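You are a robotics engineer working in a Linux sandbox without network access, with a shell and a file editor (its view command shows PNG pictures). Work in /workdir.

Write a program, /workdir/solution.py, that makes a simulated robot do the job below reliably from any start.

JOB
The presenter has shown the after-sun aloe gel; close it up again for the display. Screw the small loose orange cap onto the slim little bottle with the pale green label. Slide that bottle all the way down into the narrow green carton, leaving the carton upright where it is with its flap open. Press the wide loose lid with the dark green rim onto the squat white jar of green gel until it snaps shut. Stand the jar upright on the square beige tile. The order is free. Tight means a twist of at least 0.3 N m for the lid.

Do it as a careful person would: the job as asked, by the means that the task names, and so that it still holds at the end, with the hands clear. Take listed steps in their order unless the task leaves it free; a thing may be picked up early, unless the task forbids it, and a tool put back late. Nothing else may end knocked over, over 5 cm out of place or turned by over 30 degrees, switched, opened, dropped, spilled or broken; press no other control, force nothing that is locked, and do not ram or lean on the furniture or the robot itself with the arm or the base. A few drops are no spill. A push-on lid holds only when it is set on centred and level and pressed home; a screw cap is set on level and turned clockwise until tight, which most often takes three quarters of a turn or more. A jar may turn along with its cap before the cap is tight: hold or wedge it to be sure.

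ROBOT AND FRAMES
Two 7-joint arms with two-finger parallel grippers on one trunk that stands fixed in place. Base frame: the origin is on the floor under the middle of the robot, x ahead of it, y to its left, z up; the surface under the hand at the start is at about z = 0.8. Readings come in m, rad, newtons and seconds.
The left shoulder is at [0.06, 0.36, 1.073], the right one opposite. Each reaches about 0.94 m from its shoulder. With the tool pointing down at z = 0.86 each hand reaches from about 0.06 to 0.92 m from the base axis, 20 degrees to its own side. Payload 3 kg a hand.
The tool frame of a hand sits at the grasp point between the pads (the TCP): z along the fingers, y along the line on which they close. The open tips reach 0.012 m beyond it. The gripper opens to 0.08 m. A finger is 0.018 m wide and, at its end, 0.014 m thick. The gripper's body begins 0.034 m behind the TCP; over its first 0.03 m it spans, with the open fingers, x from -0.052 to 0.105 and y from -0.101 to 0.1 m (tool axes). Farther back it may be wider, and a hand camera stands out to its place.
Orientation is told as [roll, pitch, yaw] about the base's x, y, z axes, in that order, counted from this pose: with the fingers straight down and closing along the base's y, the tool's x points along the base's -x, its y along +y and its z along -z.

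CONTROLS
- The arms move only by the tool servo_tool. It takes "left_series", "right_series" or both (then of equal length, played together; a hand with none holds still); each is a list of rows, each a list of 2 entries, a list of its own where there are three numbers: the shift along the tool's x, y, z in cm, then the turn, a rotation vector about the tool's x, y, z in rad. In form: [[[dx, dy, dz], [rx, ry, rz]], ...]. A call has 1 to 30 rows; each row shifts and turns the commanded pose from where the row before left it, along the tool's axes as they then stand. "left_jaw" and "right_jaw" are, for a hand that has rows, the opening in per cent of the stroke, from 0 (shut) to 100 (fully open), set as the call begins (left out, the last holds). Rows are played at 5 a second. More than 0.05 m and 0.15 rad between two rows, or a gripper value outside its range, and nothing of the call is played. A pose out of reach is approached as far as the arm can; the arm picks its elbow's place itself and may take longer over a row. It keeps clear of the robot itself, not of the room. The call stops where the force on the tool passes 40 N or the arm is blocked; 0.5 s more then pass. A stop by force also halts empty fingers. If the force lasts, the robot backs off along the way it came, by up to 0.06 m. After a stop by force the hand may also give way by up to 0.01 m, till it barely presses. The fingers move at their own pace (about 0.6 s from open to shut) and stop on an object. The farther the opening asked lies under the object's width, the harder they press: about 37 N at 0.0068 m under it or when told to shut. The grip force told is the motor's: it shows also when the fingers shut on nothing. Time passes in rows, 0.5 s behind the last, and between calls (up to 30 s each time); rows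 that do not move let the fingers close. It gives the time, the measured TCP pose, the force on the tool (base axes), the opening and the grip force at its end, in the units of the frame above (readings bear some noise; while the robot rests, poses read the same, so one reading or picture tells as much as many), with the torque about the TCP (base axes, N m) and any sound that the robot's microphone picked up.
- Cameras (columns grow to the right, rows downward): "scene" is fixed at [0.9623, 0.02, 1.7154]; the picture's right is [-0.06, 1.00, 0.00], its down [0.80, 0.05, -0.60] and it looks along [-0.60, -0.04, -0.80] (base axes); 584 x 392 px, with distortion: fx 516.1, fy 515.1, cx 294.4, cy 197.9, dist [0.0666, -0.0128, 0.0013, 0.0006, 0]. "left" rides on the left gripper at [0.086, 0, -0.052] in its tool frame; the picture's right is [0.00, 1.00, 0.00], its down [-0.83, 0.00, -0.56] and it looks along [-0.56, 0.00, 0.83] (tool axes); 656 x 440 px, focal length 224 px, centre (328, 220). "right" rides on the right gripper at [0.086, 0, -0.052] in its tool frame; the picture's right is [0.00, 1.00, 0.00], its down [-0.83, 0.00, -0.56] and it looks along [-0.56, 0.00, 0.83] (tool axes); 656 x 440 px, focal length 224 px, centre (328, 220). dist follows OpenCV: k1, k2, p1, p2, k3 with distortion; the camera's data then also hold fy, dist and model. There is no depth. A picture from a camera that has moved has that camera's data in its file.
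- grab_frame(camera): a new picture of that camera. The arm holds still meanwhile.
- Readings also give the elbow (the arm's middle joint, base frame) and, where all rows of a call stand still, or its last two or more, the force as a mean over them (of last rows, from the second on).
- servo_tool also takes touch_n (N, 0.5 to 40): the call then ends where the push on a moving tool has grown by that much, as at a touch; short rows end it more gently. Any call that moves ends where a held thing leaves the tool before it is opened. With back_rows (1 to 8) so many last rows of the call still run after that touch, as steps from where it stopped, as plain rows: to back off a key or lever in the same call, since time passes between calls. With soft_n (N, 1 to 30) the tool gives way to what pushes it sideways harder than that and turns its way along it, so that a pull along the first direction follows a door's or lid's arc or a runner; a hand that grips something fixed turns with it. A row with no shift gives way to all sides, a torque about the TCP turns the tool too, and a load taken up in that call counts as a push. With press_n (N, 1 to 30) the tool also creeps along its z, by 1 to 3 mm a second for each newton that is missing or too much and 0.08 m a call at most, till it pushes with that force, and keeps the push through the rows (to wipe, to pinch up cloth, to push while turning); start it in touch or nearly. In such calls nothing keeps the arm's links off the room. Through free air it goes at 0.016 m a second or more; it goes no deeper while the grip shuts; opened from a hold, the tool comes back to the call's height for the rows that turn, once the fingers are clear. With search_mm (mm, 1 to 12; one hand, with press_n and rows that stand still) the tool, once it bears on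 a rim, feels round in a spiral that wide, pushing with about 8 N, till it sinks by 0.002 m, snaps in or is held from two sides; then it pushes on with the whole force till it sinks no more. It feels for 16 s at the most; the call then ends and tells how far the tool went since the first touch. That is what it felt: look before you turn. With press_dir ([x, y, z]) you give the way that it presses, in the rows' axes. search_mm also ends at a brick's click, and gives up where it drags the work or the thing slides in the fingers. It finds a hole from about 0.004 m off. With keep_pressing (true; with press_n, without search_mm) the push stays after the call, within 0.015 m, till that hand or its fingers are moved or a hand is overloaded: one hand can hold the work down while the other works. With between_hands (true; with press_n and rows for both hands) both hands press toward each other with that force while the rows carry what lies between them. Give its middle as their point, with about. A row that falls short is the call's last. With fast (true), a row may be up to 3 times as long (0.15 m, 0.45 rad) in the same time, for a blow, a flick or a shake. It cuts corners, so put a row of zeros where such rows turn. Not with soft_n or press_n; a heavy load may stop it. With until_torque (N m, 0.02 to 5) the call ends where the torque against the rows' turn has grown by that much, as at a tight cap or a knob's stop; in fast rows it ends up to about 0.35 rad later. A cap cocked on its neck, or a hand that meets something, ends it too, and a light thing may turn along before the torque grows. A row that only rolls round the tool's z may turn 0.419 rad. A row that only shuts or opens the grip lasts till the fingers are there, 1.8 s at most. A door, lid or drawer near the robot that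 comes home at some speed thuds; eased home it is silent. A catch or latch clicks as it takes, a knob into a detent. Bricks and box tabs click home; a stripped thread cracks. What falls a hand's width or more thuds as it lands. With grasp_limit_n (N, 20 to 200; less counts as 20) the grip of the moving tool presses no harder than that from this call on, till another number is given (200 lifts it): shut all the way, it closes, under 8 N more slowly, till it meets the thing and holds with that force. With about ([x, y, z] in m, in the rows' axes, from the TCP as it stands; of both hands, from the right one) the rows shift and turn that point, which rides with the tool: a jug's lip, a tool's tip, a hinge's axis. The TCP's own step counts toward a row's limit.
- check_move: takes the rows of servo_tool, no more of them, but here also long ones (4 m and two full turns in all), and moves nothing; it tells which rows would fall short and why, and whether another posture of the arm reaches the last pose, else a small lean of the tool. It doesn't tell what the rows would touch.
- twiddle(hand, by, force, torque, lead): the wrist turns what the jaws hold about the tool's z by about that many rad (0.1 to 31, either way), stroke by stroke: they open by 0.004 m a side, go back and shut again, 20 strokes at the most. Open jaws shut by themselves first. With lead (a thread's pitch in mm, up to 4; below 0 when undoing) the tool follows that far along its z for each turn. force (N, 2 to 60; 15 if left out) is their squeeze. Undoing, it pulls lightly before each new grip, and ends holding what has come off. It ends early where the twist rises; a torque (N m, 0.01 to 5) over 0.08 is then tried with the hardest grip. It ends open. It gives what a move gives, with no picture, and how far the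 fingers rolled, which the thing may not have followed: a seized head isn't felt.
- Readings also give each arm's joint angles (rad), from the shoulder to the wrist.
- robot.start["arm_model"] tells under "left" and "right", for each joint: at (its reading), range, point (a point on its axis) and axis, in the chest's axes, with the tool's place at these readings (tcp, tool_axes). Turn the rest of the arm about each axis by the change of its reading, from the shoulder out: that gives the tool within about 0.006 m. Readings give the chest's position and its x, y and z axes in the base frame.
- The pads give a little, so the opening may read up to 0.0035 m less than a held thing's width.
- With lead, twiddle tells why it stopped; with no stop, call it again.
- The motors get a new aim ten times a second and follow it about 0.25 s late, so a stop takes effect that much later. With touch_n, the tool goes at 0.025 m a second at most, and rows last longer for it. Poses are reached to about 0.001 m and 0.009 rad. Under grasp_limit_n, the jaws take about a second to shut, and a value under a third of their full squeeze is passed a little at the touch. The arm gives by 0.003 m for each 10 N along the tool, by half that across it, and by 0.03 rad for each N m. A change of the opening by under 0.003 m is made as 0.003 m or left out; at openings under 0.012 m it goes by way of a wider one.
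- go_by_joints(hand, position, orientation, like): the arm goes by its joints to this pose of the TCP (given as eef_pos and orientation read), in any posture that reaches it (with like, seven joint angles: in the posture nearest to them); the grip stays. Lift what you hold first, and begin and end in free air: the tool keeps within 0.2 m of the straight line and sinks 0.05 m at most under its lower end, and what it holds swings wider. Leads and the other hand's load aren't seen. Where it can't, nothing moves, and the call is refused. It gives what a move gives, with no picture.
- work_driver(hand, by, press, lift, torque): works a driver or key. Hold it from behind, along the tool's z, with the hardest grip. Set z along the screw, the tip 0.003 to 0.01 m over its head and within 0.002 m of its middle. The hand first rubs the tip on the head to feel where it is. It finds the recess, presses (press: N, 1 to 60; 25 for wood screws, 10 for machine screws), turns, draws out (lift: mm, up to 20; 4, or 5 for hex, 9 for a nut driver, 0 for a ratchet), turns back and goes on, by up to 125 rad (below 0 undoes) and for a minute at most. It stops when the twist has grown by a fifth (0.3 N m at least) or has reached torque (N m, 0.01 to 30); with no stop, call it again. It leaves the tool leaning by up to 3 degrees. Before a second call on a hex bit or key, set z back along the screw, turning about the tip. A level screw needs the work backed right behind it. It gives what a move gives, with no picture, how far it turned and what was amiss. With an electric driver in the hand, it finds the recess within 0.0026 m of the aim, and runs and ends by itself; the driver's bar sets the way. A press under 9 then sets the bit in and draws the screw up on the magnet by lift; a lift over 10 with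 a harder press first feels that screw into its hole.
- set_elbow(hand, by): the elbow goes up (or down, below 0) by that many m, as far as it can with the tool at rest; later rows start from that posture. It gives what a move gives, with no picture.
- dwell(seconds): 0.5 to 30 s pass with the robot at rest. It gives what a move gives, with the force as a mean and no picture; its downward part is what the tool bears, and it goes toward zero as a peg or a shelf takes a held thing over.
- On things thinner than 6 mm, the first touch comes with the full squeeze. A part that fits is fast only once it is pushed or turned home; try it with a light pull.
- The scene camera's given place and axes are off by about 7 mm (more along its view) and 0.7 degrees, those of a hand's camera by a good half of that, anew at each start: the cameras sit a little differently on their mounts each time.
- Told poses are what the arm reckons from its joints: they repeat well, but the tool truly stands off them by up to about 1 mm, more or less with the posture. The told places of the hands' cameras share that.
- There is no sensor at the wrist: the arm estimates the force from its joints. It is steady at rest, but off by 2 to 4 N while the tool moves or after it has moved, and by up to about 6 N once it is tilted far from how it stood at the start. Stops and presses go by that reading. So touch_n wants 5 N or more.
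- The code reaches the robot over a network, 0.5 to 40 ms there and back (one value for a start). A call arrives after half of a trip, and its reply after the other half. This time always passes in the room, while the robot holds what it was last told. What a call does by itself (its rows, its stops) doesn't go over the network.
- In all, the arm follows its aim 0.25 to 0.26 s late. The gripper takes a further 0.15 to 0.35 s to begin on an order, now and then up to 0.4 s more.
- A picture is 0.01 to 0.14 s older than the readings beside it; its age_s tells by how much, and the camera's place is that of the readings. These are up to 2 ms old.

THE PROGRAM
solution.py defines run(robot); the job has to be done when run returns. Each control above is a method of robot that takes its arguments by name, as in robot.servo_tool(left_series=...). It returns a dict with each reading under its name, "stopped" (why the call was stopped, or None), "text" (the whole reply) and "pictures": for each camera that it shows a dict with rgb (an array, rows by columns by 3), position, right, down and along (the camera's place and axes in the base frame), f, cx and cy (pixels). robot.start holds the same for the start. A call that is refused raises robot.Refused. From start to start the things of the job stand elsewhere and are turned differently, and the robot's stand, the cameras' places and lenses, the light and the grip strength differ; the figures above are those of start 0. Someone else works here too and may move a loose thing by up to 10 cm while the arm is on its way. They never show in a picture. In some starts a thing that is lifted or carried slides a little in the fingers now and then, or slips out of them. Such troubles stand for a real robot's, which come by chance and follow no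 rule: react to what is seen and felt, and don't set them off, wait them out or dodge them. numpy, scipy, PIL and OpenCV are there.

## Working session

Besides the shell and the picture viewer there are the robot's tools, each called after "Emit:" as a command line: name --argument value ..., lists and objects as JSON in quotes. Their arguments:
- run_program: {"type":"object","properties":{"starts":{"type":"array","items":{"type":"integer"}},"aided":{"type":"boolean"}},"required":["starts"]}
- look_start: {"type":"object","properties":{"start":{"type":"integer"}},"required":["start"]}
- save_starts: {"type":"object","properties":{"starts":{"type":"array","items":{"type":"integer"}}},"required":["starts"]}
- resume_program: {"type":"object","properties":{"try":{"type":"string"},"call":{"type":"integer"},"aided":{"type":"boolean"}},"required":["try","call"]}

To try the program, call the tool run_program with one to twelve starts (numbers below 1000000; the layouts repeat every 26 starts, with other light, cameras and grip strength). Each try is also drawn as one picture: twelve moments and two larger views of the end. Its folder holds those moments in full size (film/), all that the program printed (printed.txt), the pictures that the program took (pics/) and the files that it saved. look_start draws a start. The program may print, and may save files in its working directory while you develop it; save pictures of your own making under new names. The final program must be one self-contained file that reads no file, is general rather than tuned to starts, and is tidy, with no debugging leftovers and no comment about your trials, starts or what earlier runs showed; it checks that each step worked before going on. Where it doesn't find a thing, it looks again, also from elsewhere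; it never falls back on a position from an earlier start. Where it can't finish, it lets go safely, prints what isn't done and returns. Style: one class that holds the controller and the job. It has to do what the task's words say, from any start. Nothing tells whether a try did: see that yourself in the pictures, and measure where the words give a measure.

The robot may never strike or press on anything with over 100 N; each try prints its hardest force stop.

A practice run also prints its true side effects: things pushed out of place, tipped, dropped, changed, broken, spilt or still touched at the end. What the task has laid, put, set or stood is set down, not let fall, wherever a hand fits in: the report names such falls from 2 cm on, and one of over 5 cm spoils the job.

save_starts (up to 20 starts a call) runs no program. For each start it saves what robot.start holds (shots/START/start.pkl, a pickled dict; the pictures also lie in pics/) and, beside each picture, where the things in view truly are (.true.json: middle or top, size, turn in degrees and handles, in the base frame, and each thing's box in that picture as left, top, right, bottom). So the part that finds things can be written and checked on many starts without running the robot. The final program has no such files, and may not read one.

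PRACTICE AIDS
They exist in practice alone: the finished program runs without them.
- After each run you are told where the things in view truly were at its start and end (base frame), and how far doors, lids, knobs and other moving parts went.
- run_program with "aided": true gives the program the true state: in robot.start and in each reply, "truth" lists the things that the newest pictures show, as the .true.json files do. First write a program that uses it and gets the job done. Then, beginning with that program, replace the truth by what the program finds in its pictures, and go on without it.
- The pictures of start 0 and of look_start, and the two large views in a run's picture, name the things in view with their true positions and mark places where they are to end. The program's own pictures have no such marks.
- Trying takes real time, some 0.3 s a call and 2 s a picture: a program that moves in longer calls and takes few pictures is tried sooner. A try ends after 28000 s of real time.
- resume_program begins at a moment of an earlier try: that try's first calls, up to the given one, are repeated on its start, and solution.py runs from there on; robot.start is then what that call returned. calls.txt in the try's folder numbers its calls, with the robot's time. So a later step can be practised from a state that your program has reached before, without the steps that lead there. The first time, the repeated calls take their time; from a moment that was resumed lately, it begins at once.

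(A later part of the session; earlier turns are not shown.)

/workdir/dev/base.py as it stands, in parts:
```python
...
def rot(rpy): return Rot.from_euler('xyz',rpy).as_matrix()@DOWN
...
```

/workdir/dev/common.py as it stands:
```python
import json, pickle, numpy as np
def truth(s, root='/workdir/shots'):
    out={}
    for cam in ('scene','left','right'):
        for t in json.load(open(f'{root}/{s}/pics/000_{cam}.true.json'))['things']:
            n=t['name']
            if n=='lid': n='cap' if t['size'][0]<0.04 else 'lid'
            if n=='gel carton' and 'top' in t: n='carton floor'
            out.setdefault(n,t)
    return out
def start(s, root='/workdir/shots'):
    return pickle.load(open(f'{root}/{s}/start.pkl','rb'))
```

View /workdir/dev/v/a.png

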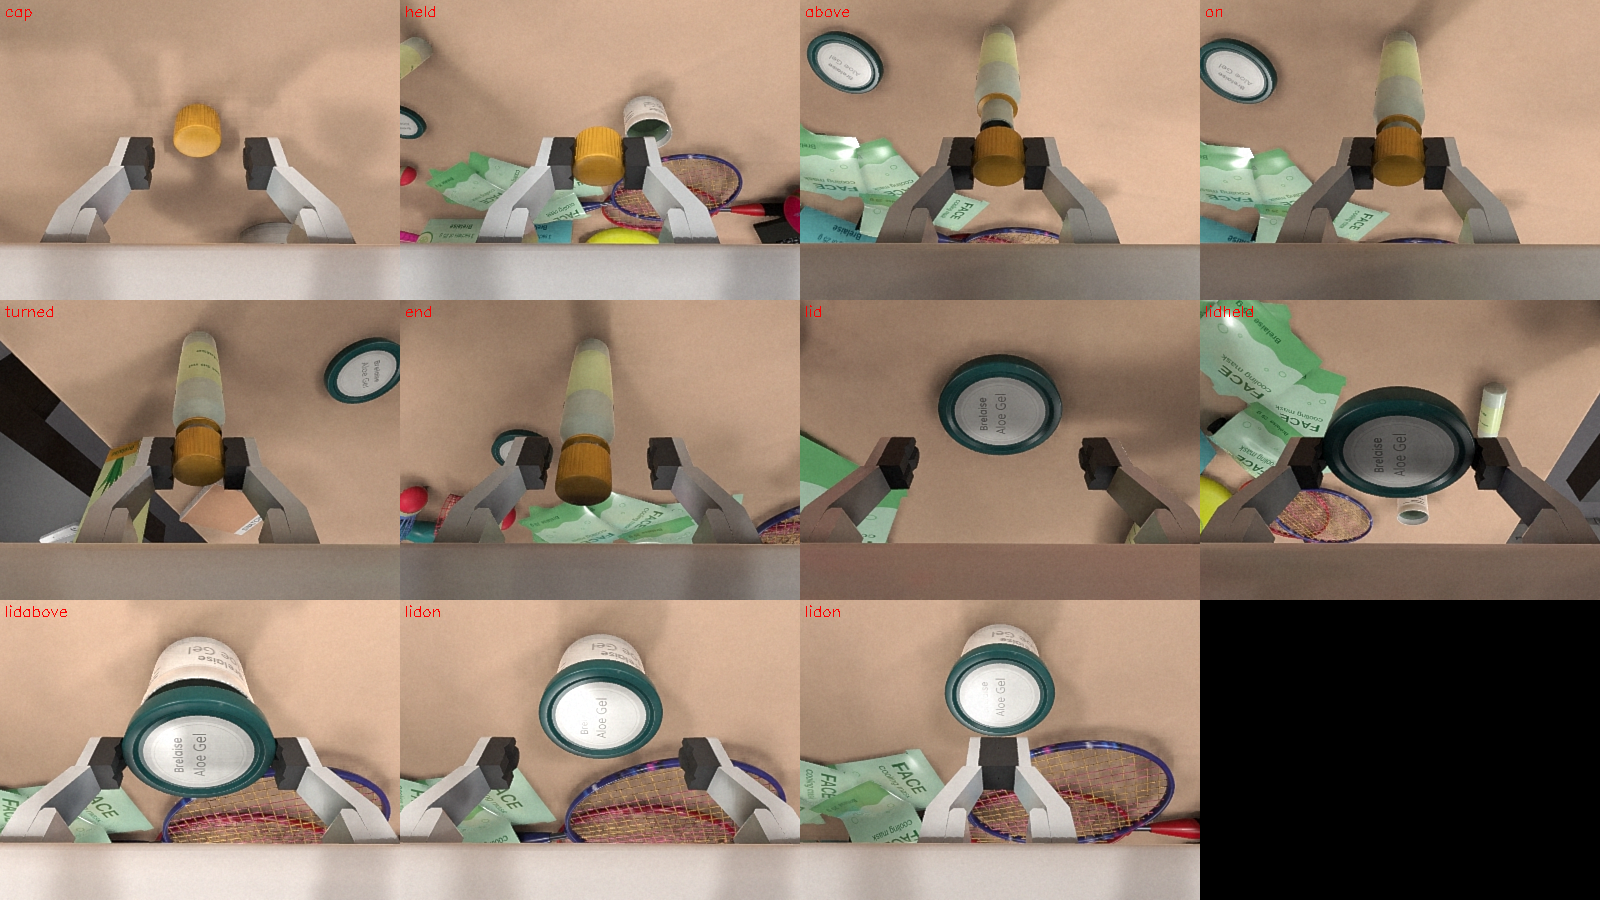

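```bash
cd /workdir/runs/005_start5 && grep -a "stopped in row" out.txt | head -2 | sed 's/.*stop stopped/stopped/' ; head -12 calls.txt | cut -c1-200; cd /workdir/dev; cat > kin.py <<'EOF'
import numpy as np
from scipy.spatial.transform import Rotation as Rot
class Kin:
    def __init__(s,st,h):
        m=st['arm_model'][h]; c=np.array(st['chest position'])
        s.at=np.array(m['at']); s.rng=np.array(m['range']); s.pt=np.array(m['point'])+c; s.ax=np.array(m['axis']); s.ax/=np.linalg.norm(s.ax,axis=1)[:,None]
        s.tcp=np.array(m['tcp'])+c; s.R=np.array(m['tool_axes']).T
    def fk(s,q):
        R=np.eye(3); t=np.zeros(3); P=[];A=[]
        for i in range(7):
            p=R@s.pt[i]+t; a=R@s.ax[i]; P.append(p); A.append(a)
            D=Rot.from_rotvec(a*(q[i]-s.at[i])).as_matrix(); R=D@R; t=D@(t-p)+p
        return R@s.tcp+t,R@s.R,np.array(P),np.array(A)
    def ik(s,p,R,q,it=100):
        q=np.array(q,float)
        for _ in range(it):
            p0,R0,P,A=s.fk(q); e=np.r_[p-p0,Rot.from_matrix(R@R0.T).as_rotvec()]
            if np.linalg.norm(e)<1e-4: break
            J=np.vstack([np.cross(A,p0-P).T,A.T]); dq=J.T@np.linalg.solve(J@J.T+1e-4*np.eye(6),e)
            q=np.clip(q+dq*min(1,0.3/np.abs(dq).max()),s.rng[:,0],s.rng[:,1])
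        return q,np.linalg.norm(e)
EOF
python3 -c "
from kin import *; from common import *; from base import *
np.set_printoptions(precision=2,suppress=True,linewidth=200)
st=start(0); k=Kin(st,'right')
for up in (0,1):
  for p in ([0.45,0.05,0.93],[0.45,0.05,1.05],[0.5,0.15,0.93],[0.5,0.15,1.05]):
    for az in (45,70,90):
      for phi in (0,20):
        a=np.radians(az);f=np.radians(phi)
        z=np.array([np.cos(a)*np.cos(f),np.sin(a)*np.cos(f),-np.sin(f)]); y=np.array([-np.sin(a),np.cos(a),0])*(1-2*up); R=np.c_[np.cross(y,z),y,z]
        q=k.at.copy(); 
        if up: q[6]-=2
        p0,R0,_,_=k.fk(q); rv=Rot.from_matrix(R0.T@R).as_rotvec()
        for t in np.linspace(0,1,12): q,e=k.ik(p0+(p-p0)*t,R0@Rot.from_rotvec(rv*t).as_matrix(),q)
        P=k.fk(q)[2]
        if phi==0 or az==70: print(up,p,az,phi,q,round(e,3),'elbow',P[3],'wrist',P[5])
"
```

```text
stopped in row 6 (left hand): the force on the tool changed by as much as was asked; the commanded pose now lies on the row's line, as far along as the tool got t 6.5 q [0.04, 0.225, 0.129, 2.623, -0.099, 0.297, 0.26]
stopped in row 8 (left hand): the force on the tool changed by as much as was asked; the commanded pose now lies on the row's line, as far along as the tool got t 15.3 q [0.185, 0.236, 0.412, 2.196, -0.131, 0.735, 1.485]
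1 1.6 s servo_tool
2 3.3 s servo_tool
3 4.8 s servo_tool
4 4.8 s grab_frame
5 6.5 s servo_tool
6 7.2 s servo_tool
7 8.8 s servo_tool
8 10.3 s servo_tool
9 10.3 s grab_frame
10 12.3 s servo_tool
11 13.2 s servo_tool
12 13.2 s grab_frame
0 [0.45, 0.05, 0.93] 45 0 [ 2.22  1.73 -1.16  2.61  0.41 -0.58  1.74] 0.688 elbow [-0.07 -0.07  0.99] wrist [ 0.31 -0.16  0.93]
0 [0.45, 0.05, 0.93] 70 0 [ 0.6   0.29  0.03  2.51  2.52  1.29 -2.95] 0.0 elbow [ 0.2  -0.26  1.35] wrist [ 0.36 -0.14  1.02]
0 [0.45, 0.05, 0.93] 70 20 [ 0.6   0.18  0.11  2.43  2.44  0.77 -2.8 ] 0.0 elbow [ 0.17 -0.27  1.37] wrist [ 0.37 -0.1   1.08]
0 [0.45, 0.05, 0.93] 90 0 [ 0.46  0.37  0.05  2.38  2.04  1.37 -2.81] 0.0 elbow [ 0.23 -0.27  1.34] wrist [ 0.42 -0.16  1.01]
0 [0.45, 0.05, 1.05] 45 0 [ 1.11  0.26 -0.27  2.82  0.06 -0.58  0.06] 0.94 elbow [ 0.15 -0.23  1.36] wrist [ 0.24 -0.16  0.98]
0 [0.45, 0.05, 1.05] 70 0 [ 0.74 -0.03 -0.08  2.54  2.48  1.04 -2.77] 0.0 elbow [ 0.12 -0.32  1.39] wrist [ 0.35 -0.13  1.13]
0 [0.45, 0.05, 1.05] 70 20 [ 0.78 -0.08 -0.02  2.42  2.25  0.57 -2.51] 0.0 elbow [ 0.1  -0.32  1.39] wrist [ 0.34 -0.09  1.19]
0 [0.45, 0.05, 1.05] 90 0 [ 0.61  0.07 -0.07  2.44  2.02  1.27 -2.57] 0.0 elbow [ 0.15 -0.31  1.38] wrist [ 0.4  -0.16  1.12]
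0 [0.5, 0.15, 0.93] 45 0 [-0.35  1.14  1.18  2.22 -2.86  1.02  2.08] 0.437 elbow [ 0.37 -0.39  1.18] wrist [ 0.39 -0.05  0.99]
0 [0.5, 0.15, 0.93] 70 0 [ 0.54  0.5   0.21  2.15  2.57  1.09 -2.97] 0.0 elbow [ 0.24 -0.23  1.31] wrist [ 0.41 -0.04  1.02]
0 [0.5, 0.15, 0.93] 70 20 [ 0.48  0.45  0.34  2.04  2.46  0.57 -2.84] 0.0 elbow [ 0.23 -0.24  1.32] wrist [0.42 0.   1.08]
0 [0.5, 0.15, 0.93] 90 0 [ 0.39  0.58  0.27  2.04  2.07  1.16 -2.75] 0.0 elbow [ 0.27 -0.25  1.29] wrist [ 0.47 -0.06  1.01]
0 [0.5, 0.15, 1.05] 45 0 [-0.48  1.03  1.42  2.22 -2.86  0.9   2.08] 0.239 elbow [ 0.34 -0.42  1.23] wrist [ 0.4  -0.05  1.1 ]
0 [0.5, 0.15, 1.05] 70 0 [ 0.61  0.23  0.16  2.17  2.55  0.91 -2.79] 0.0 elbow [ 0.18 -0.26  1.36] wrist [ 0.4  -0.03  1.13]
0 [0.5, 0.15, 1.05] 70 20 [ 0.55  0.22  0.3   2.04  2.27  0.43 -2.51] 0.0 elbow [ 0.17 -0.26  1.36] wrist [0.39 0.01 1.19]
0 [0.5, 0.15, 1.05] 90 0 [ 0.48  0.31  0.19  2.09  2.07  1.1  -2.54] 0.0 elbow [ 0.21 -0.27  1.35] wrist [ 0.45 -0.06  1.12]
1 [0.45, 0.05, 0.93] 45 0 [ 1.73  0.4  -0.84  2.56 -2.86  1.23  0.25] 0.133 elbow [ 0.09 -0.18  1.34] wrist [ 0.29 -0.08  1.01]
1 [0.45, 0.05, 0.93] 70 0 [-0.95  1.73  1.27  2.21 -2.86  0.15 -2.24] 0.255 elbow [ 0.3  -0.56  1.  ] wrist [ 0.48 -0.22  0.92]
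1 [0.45, 0.05, 0.93] 70 20 [-0.31  0.83  0.89  2.54 -0.53 -0.58 -3.65] 0.265 elbow [ 0.33 -0.38  1.25] wrist [ 0.33 -0.15  0.93]
1 [0.45, 0.05, 0.93] 90 0 [ 2.65  1.73 -1.02  2.78  2.86  1.47 -3.65] 1.428 elbow [-0.18 -0.15  0.98] wrist [ 0.21 -0.16  0.92]
1 [0.45, 0.05, 1.05] 45 0 [ 0.24 -0.08  0.58  2.57 -2.86  0.93  0.02] 0.234 elbow [ 0.09 -0.31  1.39] wrist [ 0.3  -0.1   1.14]
1 [0.45, 0.05, 1.05] 70 0 [-0.55  0.93  1.16  2.59 -0.64 -0.58 -3.65] 0.399 elbow [ 0.33 -0.44  1.23] wrist [ 0.32 -0.14  0.98]
1 [0.45, 0.05, 1.05] 70 20 [ 2.46 -0.67 -1.79  2.6  -0.42 -0.58 -3.63] 0.007 elbow [ 0.27 -0.43  1.31] wrist [ 0.34 -0.14  1.05]
1 [0.45, 0.05, 1.05] 90 0 [ 2.28 -1.73 -1.78  2.4  -1.31  0.02 -3.65] 0.041 elbow [ 0.32 -0.54  1.01] wrist [ 0.41 -0.16  0.98]
1 [0.5, 0.15, 0.93] 45 0 [ 1.57  0.59 -0.67  2.18 -2.86  1.03  0.25] 0.064 elbow [ 0.11 -0.13  1.3 ] wrist [0.34 0.02 1.02]
1 [0.5, 0.15, 0.93] 70 0 [-0.53  1.73  1.48  1.88 -2.86  0.17 -2.13] 0.18 elbow [ 0.37 -0.45  1.02] wrist [ 0.53 -0.09  0.99]
1 [0.5, 0.15, 0.93] 70 20 [-0.05  0.94  0.84  2.18 -0.44 -0.58 -3.65] 0.112 elbow [ 0.35 -0.31  1.21] wrist [ 0.38 -0.04  0.93]
1 [0.5, 0.15, 0.93] 90 0 [ 2.25  1.73 -1.31  2.33  2.86  1.46 -3.65] 1.278 elbow [-0.07 -0.07  1.  ] wrist [ 0.32 -0.03  0.95]
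1 [0.5, 0.15, 1.05] 45 0 [ 0.62  0.22  0.26  2.2  -2.86  0.84 -0.14] 0.161 elbow [ 0.17 -0.26  1.36] wrist [ 0.36 -0.01  1.14]
1 [0.5, 0.15, 1.05] 70 0 [-0.52  1.73  1.57  1.95 -2.86  0.22 -2.01] 0.038 elbow [ 0.37 -0.44  1.02] wrist [ 0.51 -0.07  1.04]
1 [0.5, 0.15, 1.05] 70 20 [-0.03  0.57  0.77  2.19 -0.66 -0.58 -3.16] 0.007 elbow [ 0.28 -0.31  1.31] wrist [ 0.42 -0.06  1.04]
1 [0.5, 0.15, 1.05] 90 0 [ 2.12  1.73 -1.54  2.34  2.86  1.61 -3.65] 1.129 elbow [-0.03 -0.05  1.02] wrist [ 0.36 -0.05  1.04]
```

```bash
cd /workdir/dev && python3 -c "
from common import *; from base import *
np.set_printoptions(precision=4,suppress=True,linewidth=200)
M=[]
for s in range(40):
    st=start(s)
    for h in ('left','right'):
        p=st['pictures'][h]; R=rot(st[h+'_orientation'])
        M.append(np.r_[R.T@(p['position']-st[h+'_eef_pos']),R.T@p['along'],R.T@p['right']])
M=np.array(M); print(M.mean(0),M.std(0))
for s in (0,5,20): print(start(s)['arm_model']['left']['axis'][:3], start(s)['arm_model']['right']['range'][6])
print(np.array(start(0)['arm_model']['right']['tool_axes']))
import glob,json
names={}
for s in range(40):
    for n,t in truth(s).items():
        if s in (0,26) and 'centre' in t: names[n]=(t['centre'],t.get('size'),t.get('foot_top_z'))
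for n,v in names.items(): print(n,v)
"; df -h /workdir | tail -1
```

```text
[ 0.0864  0.0001 -0.0521 -0.5623 -0.0001  0.8269  0.0001  1.      0.0002] [0.0007 0.0008 0.0004 0.0009 0.0009 0.0006 0.001  0.     0.001 ]
[[0.0, 0.0, -1.0], [0.0428, 0.9991, 0.0], [0.3972, -0.017, -0.9176]] [-3.64774, 2.07694]
[[0.0, 0.0, -1.0], [-0.1044, 0.9945, 0.0], [0.1934, 0.0203, -0.9809]] [-3.64774, 2.07694]
[[0.0, 0.0, -1.0], [-0.3844, 0.9232, 0.0], [0.4402, 0.1833, -0.879]] [-3.64774, 2.07694]
[[-1.      0.0002  0.    ]
 [ 0.0002  1.     -0.0001]
 [ 0.     -0.0001 -1.    ]]
aloe gel bottle ([0.443, 0.331, 0.861], [0.03, 0.03, 0.122], [0.8, 0.922])
aloe gel jar ([0.54, 0.054, 0.825], [0.064, 0.064, 0.049], [0.8, 0.849])
swatch tile ([0.542, -0.335, 0.806], [0.12, 0.12, 0.012], [0.8, 0.812])
gel carton tuck flap ([0.569, -0.206, 0.95], None, None)
gel carton lid ([0.552, -0.2, 0.94], None, None)
gel carton ([0.515, -0.185, 0.868], [0.046, 0.04, 0.136], [0.8, 0.936])
blue shuttlecock ([0.705, -0.218, 0.821], [0.053, 0.053, 0.094], [0.783, 0.858])
pink shuttlecock ([0.718, -0.116, 0.821], [0.053, 0.053, 0.094], [0.783, 0.858])
lid ([0.6, -0.04, 0.805], [0.072, 0.072, 0.01], [0.8, 0.809])
cap ([0.43, 0.28, 0.808], [0.024, 0.024, 0.016], [0.8, 0.816])
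diving mask ([0.767, -0.386, 0.85], [0.168, 0.138, 0.101], [0.8, 0.901])
face mask box lid ([0.954, -0.055, 1.005], None, None)
face mask sachet ([0.77, 0.202, 0.802], None, None)
snorkel ([0.786, -0.396, 0.824], [0.44, 0.093, 0.062], [0.793, 0.855])
water mist bottle trigger ([0.53, -0.619, 0.98], None, None)
/dev/vda        252G  1.6G   80G   2% /
```

```bash
cd /workdir/dev && python3 -c "
from common import *; from base import *
np.set_printoptions(precision=4,suppress=True,linewidth=200)
for s in range(8):
    st=start(s); o=[]
    for h in ('left','right'):
        p=st['pictures'][h]; R=rot(st[h+'_orientation'])
        o+=list(R.T@(p['position']-st[h+'_eef_pos']))+list(R.T@p['along'])
    print(np.array(o))
for r in ('004_start0','005_start5'):
  L=pickle.load(open(f'/workdir/runs/{r}/log.pkl','rb')); print(r)
  for l in L[:11]:
    h=l['cam']; st=l['st']; p=l['pic']
    if h=='scene': continue
    R=rot(st[h+'_orientation']); print(h,R.T@(p['position']-st[h+'_eef_pos']),R.T@p['along'],R.T@p['right'],p['age_s'])
print(L[0]['st']['text'],L[0]['st']['taken'])
"
```

```text
[ 0.0862 -0.0005 -0.0523 -0.5629  0.001   0.8266  0.0871 -0.0006 -0.0519 -0.5636 -0.0004  0.826 ]
[ 0.0866  0.0004 -0.0526 -0.5608  0.0003  0.8278  0.0857  0.0012 -0.0517 -0.5617 -0.0008  0.8274]
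[ 0.0864 -0.0006 -0.0526 -0.5623 -0.0005  0.8269  0.0874  0.0001 -0.0518 -0.5626 -0.0007  0.8267]
[ 0.0871  0.0004 -0.0525 -0.5613  0.0004  0.8276  0.0857  0.0013 -0.0518 -0.5617  0.      0.8272]
[ 0.0863  0.0006 -0.0523 -0.5628  0.0002  0.8266  0.0854 -0.0001 -0.0517 -0.5624 -0.0002  0.8269]
[ 0.087   0.0005 -0.0525 -0.5613  0.0011  0.8276  0.086   0.0014 -0.0519 -0.5612  0.0008  0.8277]
[ 0.0871 -0.0005 -0.0524 -0.5618 -0.0006  0.8274  0.0873  0.0012 -0.0519 -0.5625 -0.0006  0.8267]
[ 0.086   0.0007 -0.0527 -0.5618  0.0019  0.8273  0.0854 -0.0009 -0.0516 -0.5612  0.0004  0.8276]
004_start0
left [ 0.0861 -0.0003 -0.0524] [-0.5632 -0.0007  0.8263] [0.0005 1.     0.0011] 0.03
right [ 0.0873 -0.0006 -0.0515] [-0.5634  0.0002  0.8262] [ 0.0001  1.     -0.0003] 0.021
left [ 0.0861 -0.0002 -0.0525] [-0.5634 -0.0005  0.8262] [-0.0009  1.     -0.0002] 0.048
left [ 0.0863 -0.0005 -0.0524] [-0.5641  0.0003  0.8258] [-0.0006  1.     -0.0008] 0.026
left [ 0.0862 -0.0004 -0.0525] [-0.5641 -0.0009  0.8257] [-0.0002  1.      0.0011] 0.036
left [ 0.0862 -0.0004 -0.0524] [-0.5638 -0.0016  0.8259] [-0.0011  1.      0.0012] 0.027
left [ 0.0861 -0.0006 -0.0523] [-0.5632 -0.0005  0.8264] [0.0001 1.     0.0008] 0.029
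right [ 0.0872 -0.0006 -0.0517] [-0.5642  0.0007  0.8256] [ 0.0002  1.     -0.0007] 0.035
right [ 0.0872 -0.0007 -0.0518] [-0.5622  0.0008  0.8271] [ 0.0002  1.     -0.0008] 0.037
right [ 0.0871 -0.0008 -0.0519] [-0.5626 -0.0003  0.8267] [0.0001 1.     0.0003] 0.039
right [ 0.0868 -0.0007 -0.0521] [-0.5635  0.0013  0.8261] [ 0.0006  1.     -0.0013] 0.017
005_start5
left [ 0.0869  0.0001 -0.0524] [-0.5623  0.0018  0.8269] [ 0.0013  1.     -0.0014] 0.126
left [ 0.0872  0.0003 -0.0527] [-0.5613  0.0011  0.8277] [ 0.0002  1.     -0.0011] 0.113
left [ 0.0865  0.0009 -0.0529] [-0.5622  0.0015  0.8271] [ 0.      1.     -0.0018] 0.117
left [ 0.0865  0.0008 -0.0525] [-0.5622  0.0021  0.827 ] [ 0.0001  0.9999 -0.0023] 0.137
left [ 0.0863 -0.0005 -0.0523] [-0.5612 -0.002   0.8276] [-0.0002  1.      0.0022] 0.109
left [ 0.0868  0.0005 -0.0525] [-0.5612  0.0003  0.8277] [-0.0006  1.     -0.0006] 0.126
left [ 0.086   0.0009 -0.0524] [-0.5627  0.0004  0.8266] [-0.0007  1.     -0.001 ] 0.14
left [ 0.0859  0.0004 -0.0526] [-0.5645  0.0004  0.8254] [-0.0002  1.     -0.0007] 0.131
left [ 0.0868  0.0002 -0.0524] [-0.5618  0.0003  0.8273] [ 0.0001  1.     -0.0003] 0.13
left [ 0.0869  0.0005 -0.0527] [-0.5622  0.0013  0.827 ] [-0.0005  1.     -0.0019] 0.112
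left [ 0.0871  0.0002 -0.0524] [-0.5615  0.0015  0.8275] [ 0.0008  1.     -0.0013] 0.136
taken 
```

```bash
mkdir -p /workdir/dev/src && cd /workdir/dev && cat > src/a_head.py <<'EOF'
import cv2
import numpy as np
from scipy.optimize import least_squares
from scipy.spatial.transform import Rotation

HANDS = ("left", "right")
OTHER = {"left": "right", "right": "left"}
SIDE = {"left": 1.0, "right": -1.0}
DOWN = np.diag([-1.0, 1.0, -1.0])
STILL = [[0.0, 0.0, 0.0], [0.0, 0.0, 0.0]]
STROKE = 0.08
TIP = 0.012
TABLE = 0.8

# Radius and height of the round things.
ROUND = {"cap": (0.012, 0.016), "bottle": (0.015, 0.122), "capped bottle": (0.015, 0.126),
         "lid": (0.036, 0.0095), "jar": (0.032, 0.049), "shut jar": (0.036, 0.053)}
# Height of the TCP over the thing's foot, the width gripped there and the opening to come with.
GRIP = {"cap": (0.0138, 0.024, 0.044), "bottle": (0.121, 0.0175, 0.044),
        "capped bottle": (0.124, 0.024, 0.044), "lid": (0.0135, 0.072, 0.08),
        "jar": (0.035, 0.064, 0.08), "shut jar": (0.05, 0.072, 0.08)}
CARTON = (0.020, 0.023, 0.136)
TILE = (0.06, 0.012)
# The hand and the wrist without the fingers: low and high corners of boxes in the tool frame.
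HAND_BOXES = [[-0.026, -0.104, -0.125, 0.026, 0.104, -0.034],
              [-0.053, -0.018, -0.088, 0.0, 0.018, -0.048],
              [0.0, -0.016, -0.105, 0.108, 0.016, -0.05],
              [-0.047, -0.047, -0.31, 0.047, 0.047, -0.11],
              [-0.03, -0.097, -0.168, 0.03, 0.097, -0.11]]


def axes(pose):
    """The tool's axes, as columns, for a pose [x, y, z, roll, pitch, yaw]."""
    return Rotation.from_euler("xyz", pose[3:]).as_matrix() @ DOWN


def raised(pose, by):
    return pose + np.array([0.0, 0.0, by, 0.0, 0.0, 0.0])


def between(start, goal, step, turn):
    """Evenly spaced poses after start, up to goal."""
    change = goal - start
    count = np.ceil(max(np.linalg.norm(change[:3]) / step, np.abs(change[3:]).sum() / turn, 1.0))
    return [start + change * share for share in np.arange(1, count + 1) / count]


def circle(count):
    angle = np.linspace(0.0, 2 * np.pi, count, endpoint=False)
    return np.c_[np.cos(angle), np.sin(angle), np.zeros(count)]


def placed(points, place):
    """Points of a thing's own frame in the base frame, for its place [x, y, z, yaw]."""
    return Rotation.from_euler("z", place[3]).apply(points) + place[:3]


class AloeGelJob:
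    def __init__(self, robot):
        self.robot = robot
        self.now = dict(robot.start)
        self.aim = {hand: self.pose(hand) for hand in HANDS}
        self.gap = {hand: STROKE for hand in HANDS}
        self.load = {hand: None for hand in HANDS}
        self.at = {}
        self.clutter = np.zeros((0, 3))
        self.heard = ""

EOF
cat > src/b_motion.py <<'EOF'
    # ---- Moving ----

    def pose(self, hand):
        return np.array(self.now[hand + "_eef_pos"] + self.now[hand + "_orientation"], float)

    def opening(self, hand):
        return self.now[hand + "_opening"]

    def servo(self, hand, rows, **options):
        """Plays rows with one hand and returns why they were stopped, if they were."""
        reply = self.robot.servo_tool(**{hand + "_series": rows}, **options)
        self.now.update(reply)
        self.heard += str(reply.get("heard", ""))
        return reply["stopped"]

    def glide(self, hand, *goals, step=0.045, turn=0.14, **options):
        """Goes through the goals in straight lines; returns why it stopped early, or None."""
        path = [self.aim[hand]]
        for goal in goals:
            path += between(path[-1], goal, step, turn)
        for first in range(0, len(path) - 1, 30):
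            part = path[first:first + 31]
            rows = [[(axes(a).T @ (b - a)[:3] * 100).tolist(),
                     Rotation.from_matrix(axes(a).T @ axes(b)).as_rotvec().tolist()]
                    for a, b in zip(part, part[1:])]
            stopped = self.servo(hand, rows, **options)
            self.aim[hand] = part[-1]
            if stopped:
                self.aim[hand] = self.reached(hand, part)
                return stopped
        return None

    def reached(self, hand, path):
        """The pose on the path at which the tool came to a stop."""
        now = self.pose(hand)
        fine = np.array([path[0]] + [p for a, b in zip(path, path[1:]) for p in between(a, b, 0.0002, 0.002)])
        askew = (Rotation.from_euler("xyz", fine[:, 3:]) * Rotation.from_euler("xyz", now[3:]).inv()).magnitude()
        return fine[np.argmin(np.linalg.norm(fine[:, :3] - now[:3], axis=1) ** 2 + (0.1 * askew) ** 2)]

    def move(self, hand, *goals, **options):
        """A move through free air, which has to arrive."""
        stopped = self.glide(hand, *goals, **options)
        self.check_load(hand)
        if stopped or np.linalg.norm(self.pose(hand)[:3] - goals[-1][:3]) > 0.008:
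            raise RuntimeError(f"the {hand} hand did not arrive: {stopped}")

    def touch(self, hand, goal, force=6.0, step=0.004):
        """Creeps toward the goal; true if something was met on the way."""
        stopped = self.glide(hand, goal, step=step, touch_n=force)
        self.check_load(hand)
        return bool(stopped)

    def trim(self, hand, tolerance=0.0005):
        """Takes out what the tool stands off its aim."""
        for _ in range(3):
            now = self.pose(hand)
            miss = self.aim[hand][:3] - now[:3]
            if np.linalg.norm(miss) < tolerance:
                return
            self.servo(hand, [[(axes(now).T @ miss * 80).tolist(), [0.0, 0.0, 0.0]]])

    def jaws(self, hand, gap):
        self.gap[hand] = gap
        self.servo(hand, [STILL], **{hand + "_jaw": 100 * gap / STROKE})

    def check_load(self, hand):
        name = self.load[hand] and self.load[hand][0]
        if name and self.opening(hand) < 0.5 * GRIP[name][1]:
            self.load[hand] = None
            raise RuntimeError(f"the {name} slipped out of the {hand} hand")

    # ---- Reach ----

    def chain(self, hand, joints):
        """The TCP, the tool's axes, and each joint's point and axis at these joint angles."""
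        model = self.robot.start["arm_model"][hand]
        turn, shift = np.eye(3), np.array(self.robot.start["chest position"])
        points, directions = [], []
        for point, axis, angle in zip(model["point"], model["axis"], joints - model["at"]):
            points.append(turn @ point + shift)
            directions.append(turn @ axis)
            step = cv2.Rodrigues(directions[-1] * angle)[0]
            turn, shift = step @ turn, step @ (shift - points[-1]) + points[-1]
        return turn @ model["tcp"] + shift, turn @ np.transpose(model["tool_axes"]), np.array(points), np.array(directions)

    def posture(self, hand, pose):
        """Joint angles, elbow up and well inside their ranges, that reach the pose; else None."""
        joints = np.array(self.robot.start["arm_model"][hand]["at"])
        low, high = np.transpose(self.robot.start["arm_model"][hand]["range"]) + [[0.1], [-0.1]]
        low[3] = 0.7
        home = np.array(self.robot.start[hand + "_eef_pos"] + self.robot.start[hand + "_orientation"])
        for goal in between(home, pose, 0.1, 0.35) + [pose] * 6:
            tcp, tool, points, directions = self.chain(hand, joints)
            miss = np.r_[goal[:3] - tcp, Rotation.from_matrix(axes(goal) @ tool.T).as_rotvec()]
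            jacobian = np.vstack([np.cross(directions, tcp - points).T, directions.T])
            upright = -0.3 * joints * (np.arange(7) == 2)
            change = np.linalg.solve(jacobian @ jacobian.T + 1e-4 * np.eye(6), miss - jacobian @ upright)
            joints = np.clip(joints + upright + jacobian.T @ change, low, high)
        return joints if np.linalg.norm(miss) < 0.003 else None

    def reaches(self, hand, *poses):
        return all(self.posture(hand, pose) is not None for pose in poses)

    def shoulder(self, hand):
        return self.chain(hand, np.zeros(7))[2][0]

    def bearing(self, hand, point):
        return np.arctan2(*(point[:2] - self.shoulder(hand)[:2])[::-1])

    # ---- Room ----

    def hull(self, name):
        """Points on the surface of a thing that has been found."""
        if name == "tile":
            grid = np.mgrid[-1:1:13j, -1:1:13j].reshape(2, -1).T * TILE[0]
            points = np.c_[grid, np.full(len(grid), TILE[1])]
        elif name == "carton":
            box = np.mgrid[-1:1:4j, -1:1:4j, 0:1:11j].reshape(3, -1).T * CARTON
            flap = [[CARTON[0] + out, y * CARTON[1], CARTON[2] + up] for y in (-1, -0.33, 0.33, 1)
                    for out, up in ((0.013, 0.003), (0.026, 0.005), (0.04, 0.008), (0.042, 0.022))]
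            points = np.vstack([box, flap])
        else:
            radius, height = ROUND[name]
            points = np.vstack([circle(int(radius * 600)) * radius + [0, 0, z]
                                for z in np.linspace(height, 0, 2 + int(height / 0.015))])
        return placed(points, self.at[name])

    def obstacles(self, skip=()):
        return np.vstack([self.hull(name) for name in self.at if name not in skip] + [[[9.0, 9.0, 9.0]]])

    def room(self, hand, poses, points, gap, load=None):
        """The least distance from the points to the hand and its load, over the poses."""
        boxes = np.array(HAND_BOXES + [[-0.0105, min(s * gap / 2, s * (gap / 2 + thick)), back,
                                        0.0105, max(s * gap / 2, s * (gap / 2 + thick)), front]
                                       for s in (-1, 1) for thick, back, front in ((0.016, -0.014, TIP), (0.029, -0.036, -0.014))])
        middle, half = (boxes[:, 3:] + boxes[:, :3]) / 2, (boxes[:, 3:] - boxes[:, :3]) / 2
        shoulder, least = self.shoulder(hand), 0.1
        for pose in poses:
            tool = axes(pose)
            near = points[np.linalg.norm(points - pose[:3] + 0.1 * tool[:, 2], axis=1) < 0.3]
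            if not len(near):
                continue
            beyond = np.abs(((near - pose[:3]) @ tool)[:, None] - middle) - half
            least = min(least, np.linalg.norm(np.maximum(beyond, 0), axis=2).min())
            flange = pose[:3] - 0.207 * tool[:, 2]
            across = np.cross(tool[:, 2], shoulder + [0, 0, 0.3] - flange)
            across /= np.linalg.norm(across)
            wrist = near - flange - 0.088 * np.cross(across, tool[:, 2])
            least = min(least, np.linalg.norm(wrist - np.outer(np.clip(wrist @ across, -0.08, 0.08), across), axis=1).min() - 0.06)
            if load:
                name, hang = load
                aside = np.linalg.norm(near[:, :2] - pose[:2], axis=1) - ROUND[name][0]
                least = min(least, np.hypot(np.maximum(aside, 0), np.maximum(pose[2] - hang - near[:, 2], 0)).min())
        return least

    def stance(self, hand, point, gap, skip=(), tilts=(0.0,), yaws=None, rise=0.05, least=0.01):
        """The roomiest pose with the TCP at the point that the hand can come straight down to."""
        points, bearing = self.obstacles(skip), self.bearing(hand, point)
        if yaws is None:
            yaws = bearing + np.radians(np.arange(-160, 161, 10))
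        ranked = []
        for tilt in tilts:
            for yaw in yaws:
                pose = np.r_[point[:2], point[2] + 0.009 * abs(np.sin(tilt)), 0.0, tilt, yaw]
                way = [raised(pose, by) for by in (0.0, 0.02, 0.045, 0.07, 0.1, 0.13)]
                room = self.room(hand, way, points, gap)
                if room >= least:
                    merit = min(room, 0.035) + 0.5 * min(self.room(hand, way[:1], self.clutter, gap), 0.02)
                    ranked.append((0.003 * abs(yaw - bearing) + 0.03 * abs(tilt) - merit, pose))
        ranked.sort(key=lambda entry: entry[0])
        return next((pose for _, pose in ranked[:40] if self.reaches(hand, pose, raised(pose, rise))), None)

    def travel(self, hand, goal):
        """Goes up, across and down to the goal, no higher than it takes to keep clear."""
        start, points = self.aim[hand], np.vstack([self.obstacles(), self.clutter])
        for height in np.arange(min(start[2], goal[2]), 1.3, 0.02):
            ends = [raised(pose, max(height - pose[2], 0.0)) for pose in (start, goal)]
            way = between(*ends, 0.015, 0.1)
            if (self.room(hand, way, points, self.gap[hand], self.load[hand]) > 0.02
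                    and self.reaches(hand, *way[len(way) // 2::len(way)])):
                goals = [pose for pose, end in zip(ends, (start, goal)) if pose[2] > end[2]]
                if ends[1][2] == goal[2]:
                    goals.append(goal)
                else:
                    goals.append(goal)
                return self.move(hand, *goals, step=0.03 if self.load[hand] else 0.045)
        raise RuntimeError(f"the {hand} hand has no clear way")

    def park(self, hand):
        rest = np.array([0.33, 0.56 * SIDE[hand], 1.2, 0.0, 0.0, 0.0])
        if np.abs(self.aim[hand] - rest).max() > 0.01:
            self.rise(hand)
            self.move(hand, rest)

    def rise(self, hand, height=1.06):
        if self.aim[hand][2] < height:
            self.glide(hand, raised(self.aim[hand], height - self.aim[hand][2]))

EOF
cat > src/d_job.py <<'EOF'
    # ---- Picking and placing ----

    def grip_stance(self, hand, name, place=None, tilts=(0.0,)):
        place = self.at[name] if place is None else place
        height, _, gap = GRIP[name]
        return self.stance(hand, place[:3] + [0, 0, height], gap, (name,), tilts)

    def pick(self, hand, name, tilts=(0.0,)):
        self.park(OTHER[hand])
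        height, width, gap = GRIP[name]
        for _ in range(4):
            pose = self.grip_stance(hand, name, tilts=tilts)
            if pose is None:
                raise RuntimeError(f"the {hand} hand cannot get at the {name}")
            if self.gap[hand] != gap:
                self.jaws(hand, gap)
            self.travel(hand, raised(pose, 0.04))
            self.pinpoint(hand, name)
            if np.linalg.norm(self.at[name][:2] - pose[:2]) < 0.008:
                break
        else:
            raise RuntimeError(f"the {name} does not stay where it was seen")
        pose[:2] = self.at[name][:2]
        self.move(hand, raised(pose, 0.04), raised(pose, 0.018))
        if self.touch(hand, pose, 8.0) and self.pose(hand)[2] > pose[2] + 0.002:
            raise RuntimeError(f"the fingers met something above the {name}")
        self.jaws(hand, 0.0)
        if abs(self.opening(hand) - width) > 0.005:
            raise RuntimeError(f"the fingers missed the {name}")
        self.gap[hand] = width
        self.load[hand] = (name, self.pose(hand)[2] - self.at.pop(name)[2])
        self.move(hand, raised(pose, 0.025), step=0.01)

    def put(self, hand, place):
        name, hang = self.load[hand]
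        pose = self.stance(hand, np.r_[place[:2], place[2] + hang], GRIP[name][2], ("tile",), (self.aim[hand][4],))
        if pose is None:
            raise RuntimeError(f"there is no room to put the {name} down")
        self.travel(hand, raised(pose, 0.025))
        self.inspect(hand)
        if not self.touch(hand, raised(pose, -0.008)):
            raise RuntimeError(f"the {name} did not come to stand")
        self.release(hand)
        self.at[name] = np.r_[self.pose(hand)[:2], place[2], 0.0]
        self.move(hand, raised(self.aim[hand], 0.04))

    def release(self, hand):
        name, self.load[hand] = self.load[hand][0], None
        self.jaws(hand, GRIP[name][2])

    def free_spot(self, name, hands, near):
        """A bare place with room around it that all these hands reach."""
        spots = np.mgrid[0.3:0.8:0.02, -0.4:0.45:0.02].reshape(2, -1).T
        points = np.vstack([self.obstacles((name,)), self.clutter])
        tall = np.where(points[:, 2] > TABLE + 0.07, 0.06, 0.0)
        space = np.array([(np.linalg.norm(points[:, :2] - spot, axis=1) - tall).min() for spot in spots])
        cost = np.linalg.norm(spots - near[:2], axis=1) - 5 * np.minimum(space, 0.09)
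        for spot in spots[np.argsort(cost)]:
            place = np.r_[spot, TABLE, 0.0]
            if (all(0.37 < np.linalg.norm(spot - self.shoulder(hand)[:2]) < 0.72 for hand in hands)
                    and all(self.grip_stance(hand, name, place) is not None for hand in hands)):
                return place
        raise RuntimeError(f"there is no free spot for the {name}")

    def bring(self, name, to):
        """Sets a thing on a free spot where the hand 'to' can take it from straight above."""
        for tilts in ((0.0,), (-0.42, -0.3, -0.15, 0.15, 0.3)):
            for hand in (to, OTHER[to]):
                if self.grip_stance(hand, name, tilts=tilts) is not None:
                    spot = self.free_spot(name, {hand, to}, self.at[name])
                    self.pick(hand, name, tilts)
                    return self.put(hand, spot)
        raise RuntimeError(f"no hand can get at the {name}")

    # ---- The bottle ----

    def screwing_stroke(self, hand):
        """The first and last pose of a long clockwise stroke over the bottle, or None."""
        point = self.at["bottle"][:3] + [0, 0, 0.124]
        bearing = self.bearing(hand, point)
        first, last = (np.r_[point, 0.0, 0.0, bearing + yaw] for yaw in (2.4, -2.4))
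        way = between(first, last, 1.0, 0.15)
        if self.room(hand, way, self.obstacles(("bottle", "cap")), 0.044) > 0.01 and self.reaches(hand, first, last):
            return first, last
        return None

    def screw_cap_on(self):
        hand = "left"
        if self.screwing_stroke(hand) is None:
            self.bring("bottle", hand)
        if self.grip_stance(hand, "cap") is None:
            self.bring("cap", hand)
        self.pick(hand, "cap")
        first, last = self.screwing_stroke(hand)
        view = first.copy()
        view[5] -= 2.4
        self.travel(hand, raised(view, 0.045))
        self.pinpoint(hand, "bottle")
        first, last = self.screwing_stroke(hand)
        self.move(hand, raised(first, 0.04))
        self.pinpoint(hand, "bottle")
        offset = self.inspect(hand)
        first[:2] = self.at["bottle"][:2] - offset[:2]
        self.move(hand, raised(first, 0.016))
        self.trim(hand)
        if not self.touch(hand, raised(first, -0.006), step=0.003):
            raise RuntimeError("the cap did not meet the bottle")
        seat = self.pose(hand)[2]
        self.note("seat", seat - self.load[hand][1])
        start = raised(self.aim[hand], -0.0025)
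        self.glide(hand, start)
        for k in range(1, 5):
            end = start + np.array([0, 0, -0.0024, 0, 0, -4.8]) * k / 4
            self.glide(hand, end)
            self.note("sunk", seat - self.pose(hand)[2])
        self.at.pop("bottle")
        self.load[hand] = ("capped bottle", self.pose(hand)[2] - TABLE)
        self.move(hand, raised(self.aim[hand], 0.03), step=0.01)
        self.inspect(hand)

    def meeting(self, hand):
        """Where the hand holds the bottle up, and the other hand's pose that grips it from the side."""
        helper, points = OTHER[hand], np.vstack([self.obstacles(), self.clutter])
        spots = np.mgrid[0.4:0.61:0.05, -0.05:0.21:0.05, 0.935:1.13:0.03].reshape(3, -1).T * [1, SIDE[hand], 1]
        cost = np.linalg.norm(spots[:, :2] - self.aim[hand][:2], axis=1) + 3 * spots[:, 2]
        for spot in spots[np.argsort(cost)]:
            side = np.r_[spot, 0.0, -1.45, SIDE[hand] * np.pi / 2]
            ready = side - np.r_[0.0, 0.07 * SIDE[hand], np.zeros(4)]
            top = np.r_[spot + [0, 0, self.load[hand][1] - 0.05], 0.0, 0.0, self.bearing(hand, spot) + 2.0]
            if (self.room(helper, [side, ready], points, STROKE) > 0.025
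                    and self.room(hand, between(top, top - [0, 0, 0, 0, 0, 4.0], 1.0, 0.3), points, 0.044, self.load[hand]) > 0.025
                    and self.reaches(helper, side, ready) and self.reaches(hand, top)):
                return top, ready, side
        raise RuntimeError("there is no room for the hands to meet")

    def tighten_cap(self, hand):
        helper = OTHER[hand]
        top, ready, side = self.meeting(hand)
        self.travel(hand, top)
        self.jaws(helper, STROKE)
        above = raised(ready, 1.16 - ready[2]) - np.r_[0.0, 0.08 * SIDE[hand], np.zeros(4)]
        self.move(helper, above, ready + [0, -0.02 * SIDE[hand], 0, 0, 0, 0], ready)
        self.look(helper)
        self.inspect(hand)
        self.move(helper, side, step=0.02)
        self.look(helper)
        self.jaws(helper, 0.0)
        self.inspect(hand)
        self.twist(hand)
        self.jaws(hand, 0.044)
        self.move(hand, raised(self.aim[hand], 0.005))
        self.jaws(hand, 0.0)
        self.gap[hand] = 0.024
        self.load[hand] = ("capped bottle", self.load[hand][1] + 0.005)
        self.jaws(helper, STROKE)
        self.move(helper, ready, above)
        self.park(helper)

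    def twist(self, hand):
        self.glide(hand, self.aim[hand] - [0, 0, 0, 0, 0, 4.0], turn=0.04, until_torque=0.45)

    def carton_stance(self, hand, hang):
        place = self.at["carton"]
        yaws = place[3] + np.pi * np.arange(-2, 3)
        yaws = [yaw + off for yaw in yaws for off in (-0.5, 0.0, 0.5) if abs(yaw + off - self.bearing(hand, place)) < 2.6]
        return self.stance(hand, place[:3] + [0, 0, CARTON[2] + TIP + 0.002], 0.032, ("carton", "capped bottle"),
                           yaws=yaws, rise=hang + 0.01, least=0.005)

    def box_bottle(self, hand):
        if self.carton_stance(hand, self.load[hand][1]) is None:
            self.put(hand, self.free_spot("capped bottle", HANDS, self.aim[hand]))
            hand = OTHER[hand]
            self.pick(hand, "capped bottle")
        hang = self.load[hand][1]
        pose = self.carton_stance(hand, hang)
        self.travel(hand, raised(pose, hang + 0.01))
        self.pinpoint(hand, "carton")
        self.inspect(hand)
        self.move(hand, raised(pose, hang - 0.005))
        self.look(hand)
        if self.touch(hand, pose, step=0.005):
            raise RuntimeError("the bottle caught on the carton")
        self.load[hand] = None
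        self.jaws(hand, 0.032)
        self.move(hand, raised(pose, 0.05))
        self.look(hand)

    # ---- The jar ----

    def shut_jar(self):
        tile = self.at["tile"] + [0, 0, TILE[1], 0]
        def lacks(hand):
            return (2 * (self.grip_stance(hand, "jar") is None) + 2 * (self.grip_stance(hand, "lid") is None)
                    + (self.stance(hand, tile[:3] + [0, 0, 0.057], STROKE, ("tile", "jar")) is None))
        hand = min(HANDS[::-1], key=lacks)
        if self.stance(hand, self.at["jar"][:3] + [0, 0, 0.057], STROKE, ("jar", "lid")) is None:
            self.bring("jar", hand)
        if self.grip_stance(hand, "lid") is None:
            self.bring("lid", hand)
        self.pick(hand, "lid")
        pose = self.stance(hand, self.at["jar"][:3] + [0, 0, 0.0433 + self.load[hand][1]], STROKE, ("jar",))
        self.travel(hand, raised(pose, 0.07))
        self.pinpoint(hand, "jar")
        offset = self.inspect(hand)
        pose[:2] = self.at["jar"][:2] - offset[:2]
        self.move(hand, raised(pose, 0.012))
        self.trim(hand)
        self.heard = ""
        if not self.touch(hand, raised(pose, -0.005), step=0.003):
            raise RuntimeError("the lid did not meet the jar")
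        for depth in (0.004, 0.003, 0.003):
            self.glide(hand, raised(self.aim[hand], -depth), step=0.002)
            if "snap" in self.heard:
                break
        else:
            raise RuntimeError("the lid did not snap")
        self.at.pop("jar")
        self.load[hand] = ("shut jar", self.pose(hand)[2] - TABLE)
        self.move(hand, raised(pose, 0.025), step=0.005)
        if self.stance(hand, tile[:3] + [0, 0, 0.057], STROKE, ("tile",)) is None:
            self.put(hand, self.free_spot("shut jar", HANDS, self.aim[hand]))
            hand = OTHER[hand]
            self.pick(hand, "shut jar")
        self.put(hand, tile)
        self.look(hand)
        self.park(hand)

    def work(self):
        self.survey()
        self.screw_cap_on()
        self.tighten_cap("left")
        self.box_bottle("left")
        self.shut_jar()

EOF
cat > src/x_aided.py <<'EOF'

import json, traceback
class Dev(AloeGelJob):
    def __init__(self, robot):
        super().__init__(robot)
        self.f = open("out.txt", "w"); self.T = {}; self.calls = 0; self.shots = []; self.absorb(robot.start)
        self.clutter = np.array([[9.0, 9, 9]])
    def absorb(self, reply):
        for t in reply.get("truth") or []:
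            n = t["name"]
            if n == "lid": n = "cap" if t["size"][0] < 0.04 else "lid"
            if n == "gel carton" and "top" in t: continue
            n = {"aloe gel bottle": "bottle", "aloe gel jar": "jar", "gel carton": "carton", "swatch tile": "tile"}.get(n, n)
            self.T[n] = t
    def note(self, *a):
        print("  #", *[np.round(x, 4) if isinstance(x, (float, np.ndarray)) else x for x in a], file=self.f, flush=True)
    def servo(self, hand, rows, **o):
        before = dict(self.T)
        s = super().servo(hand, rows, **o); self.calls += 1; self.absorb(self.now); n = self.now
        ch = [f"{k}{v['centre']}y{v['yaw']:.0f}t{v['tilt']}" for k, v in self.T.items() if k in ("cap", "bottle", "jar", "lid", "carton", "tile") and k in before and (v["centre"], v["yaw"], v["tilt"]) != (before[k]["centre"], before[k]["yaw"], before[k]["tilt"])]
        who = [f.name for f in traceback.extract_stack()[:-1] if f.name not in ("glide", "servo", "run", "work", "<module>", "_run_code", "_run_module_as_main")][-2:]
        print(f"{self.calls} t{n['time']:.0f} {'/'.join(who)} {hand[0]} {n[hand+'_eef_pos']}{n[hand+'_orientation']} F{n[hand+'_ft_force']} Tz{n[hand+'_torque'][2]} o{n[hand+'_opening']} {(s or '')[:90]} {n.pop('heard', '')} {' '.join(ch)}".replace(", ", ","), file=self.f, flush=True)
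        return s
    def look(self, hand, tag="look"):
        r = self.robot.grab_frame(camera=hand); self.calls += 1; self.absorb(r)
        self.shots.append(dict(call=self.calls, cam=hand, tag=tag, truth=dict(self.T), pose=self.pose(hand).tolist() if hand != "scene" else None, opening=self.opening(hand) if hand != "scene" else None, load=self.load.get(hand)))
        json.dump(self.shots, open("shots.json", "w"))
    def place_of(self, n):
        t = self.T[{"capped bottle": "bottle", "shut jar": "jar"}.get(n, n)]
        yaw = np.radians(t["yaw"]) + (np.pi / 2 if n == "carton" else 0)
        return np.array([t["centre"][0], t["centre"][1], TABLE, (yaw + np.pi) % (2 * np.pi) - np.pi])
    def survey(self):
        for hand in HANDS:
            self.park(OTHER[hand])
            for y in (0.3, 0.06):
                self.move(hand, np.array([0.47, y * SIDE[hand], 1.13, 0, 0.35, 0])); self.look(hand, "survey")
            self.park(hand)
        for n in ("cap", "bottle", "jar", "lid", "carton", "tile"): self.at[n] = self.place_of(n)
        self.clutter = np.array([v["centre"] for k, v in self.T.items() if "shuttle" in k or "mask" in k and "centre" in v])
    def pinpoint(self, hand, name):
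        self.look(hand, "pin " + name)
        for n in self.at:
            p = self.place_of(n)
            if np.linalg.norm(p[:2] - self.at[n][:2]) > 0.006: self.note("MOVED", n, self.at[n], p)
            self.at[n] = p
    def inspect(self, hand):
        name = self.load[hand][0]
        self.look(hand, "held " + name)
        t = self.T[{"capped bottle": "cap", "shut jar": "lid"}.get(name, name)]
        off = np.array(t["centre"]) - self.pose(hand)[:3]
        self.note("held", name, off, t["tilt"])
        return off


def run(robot):
    job = Dev(robot)
    try:
        job.work()
    except RuntimeError as e:
        print("FAILED", e); job.note("FAILED", e)
        for h in HANDS: job.look(h, "fail")
        job.servo("left", [STILL] * 8); job.look("scene", "fail")
EOF
cat src/a_head.py src/b_motion.py src/d_job.py src/x_aided.py > ../solution.py && python3 -m py_compile ../solution.py
```

```text
(no output)
```

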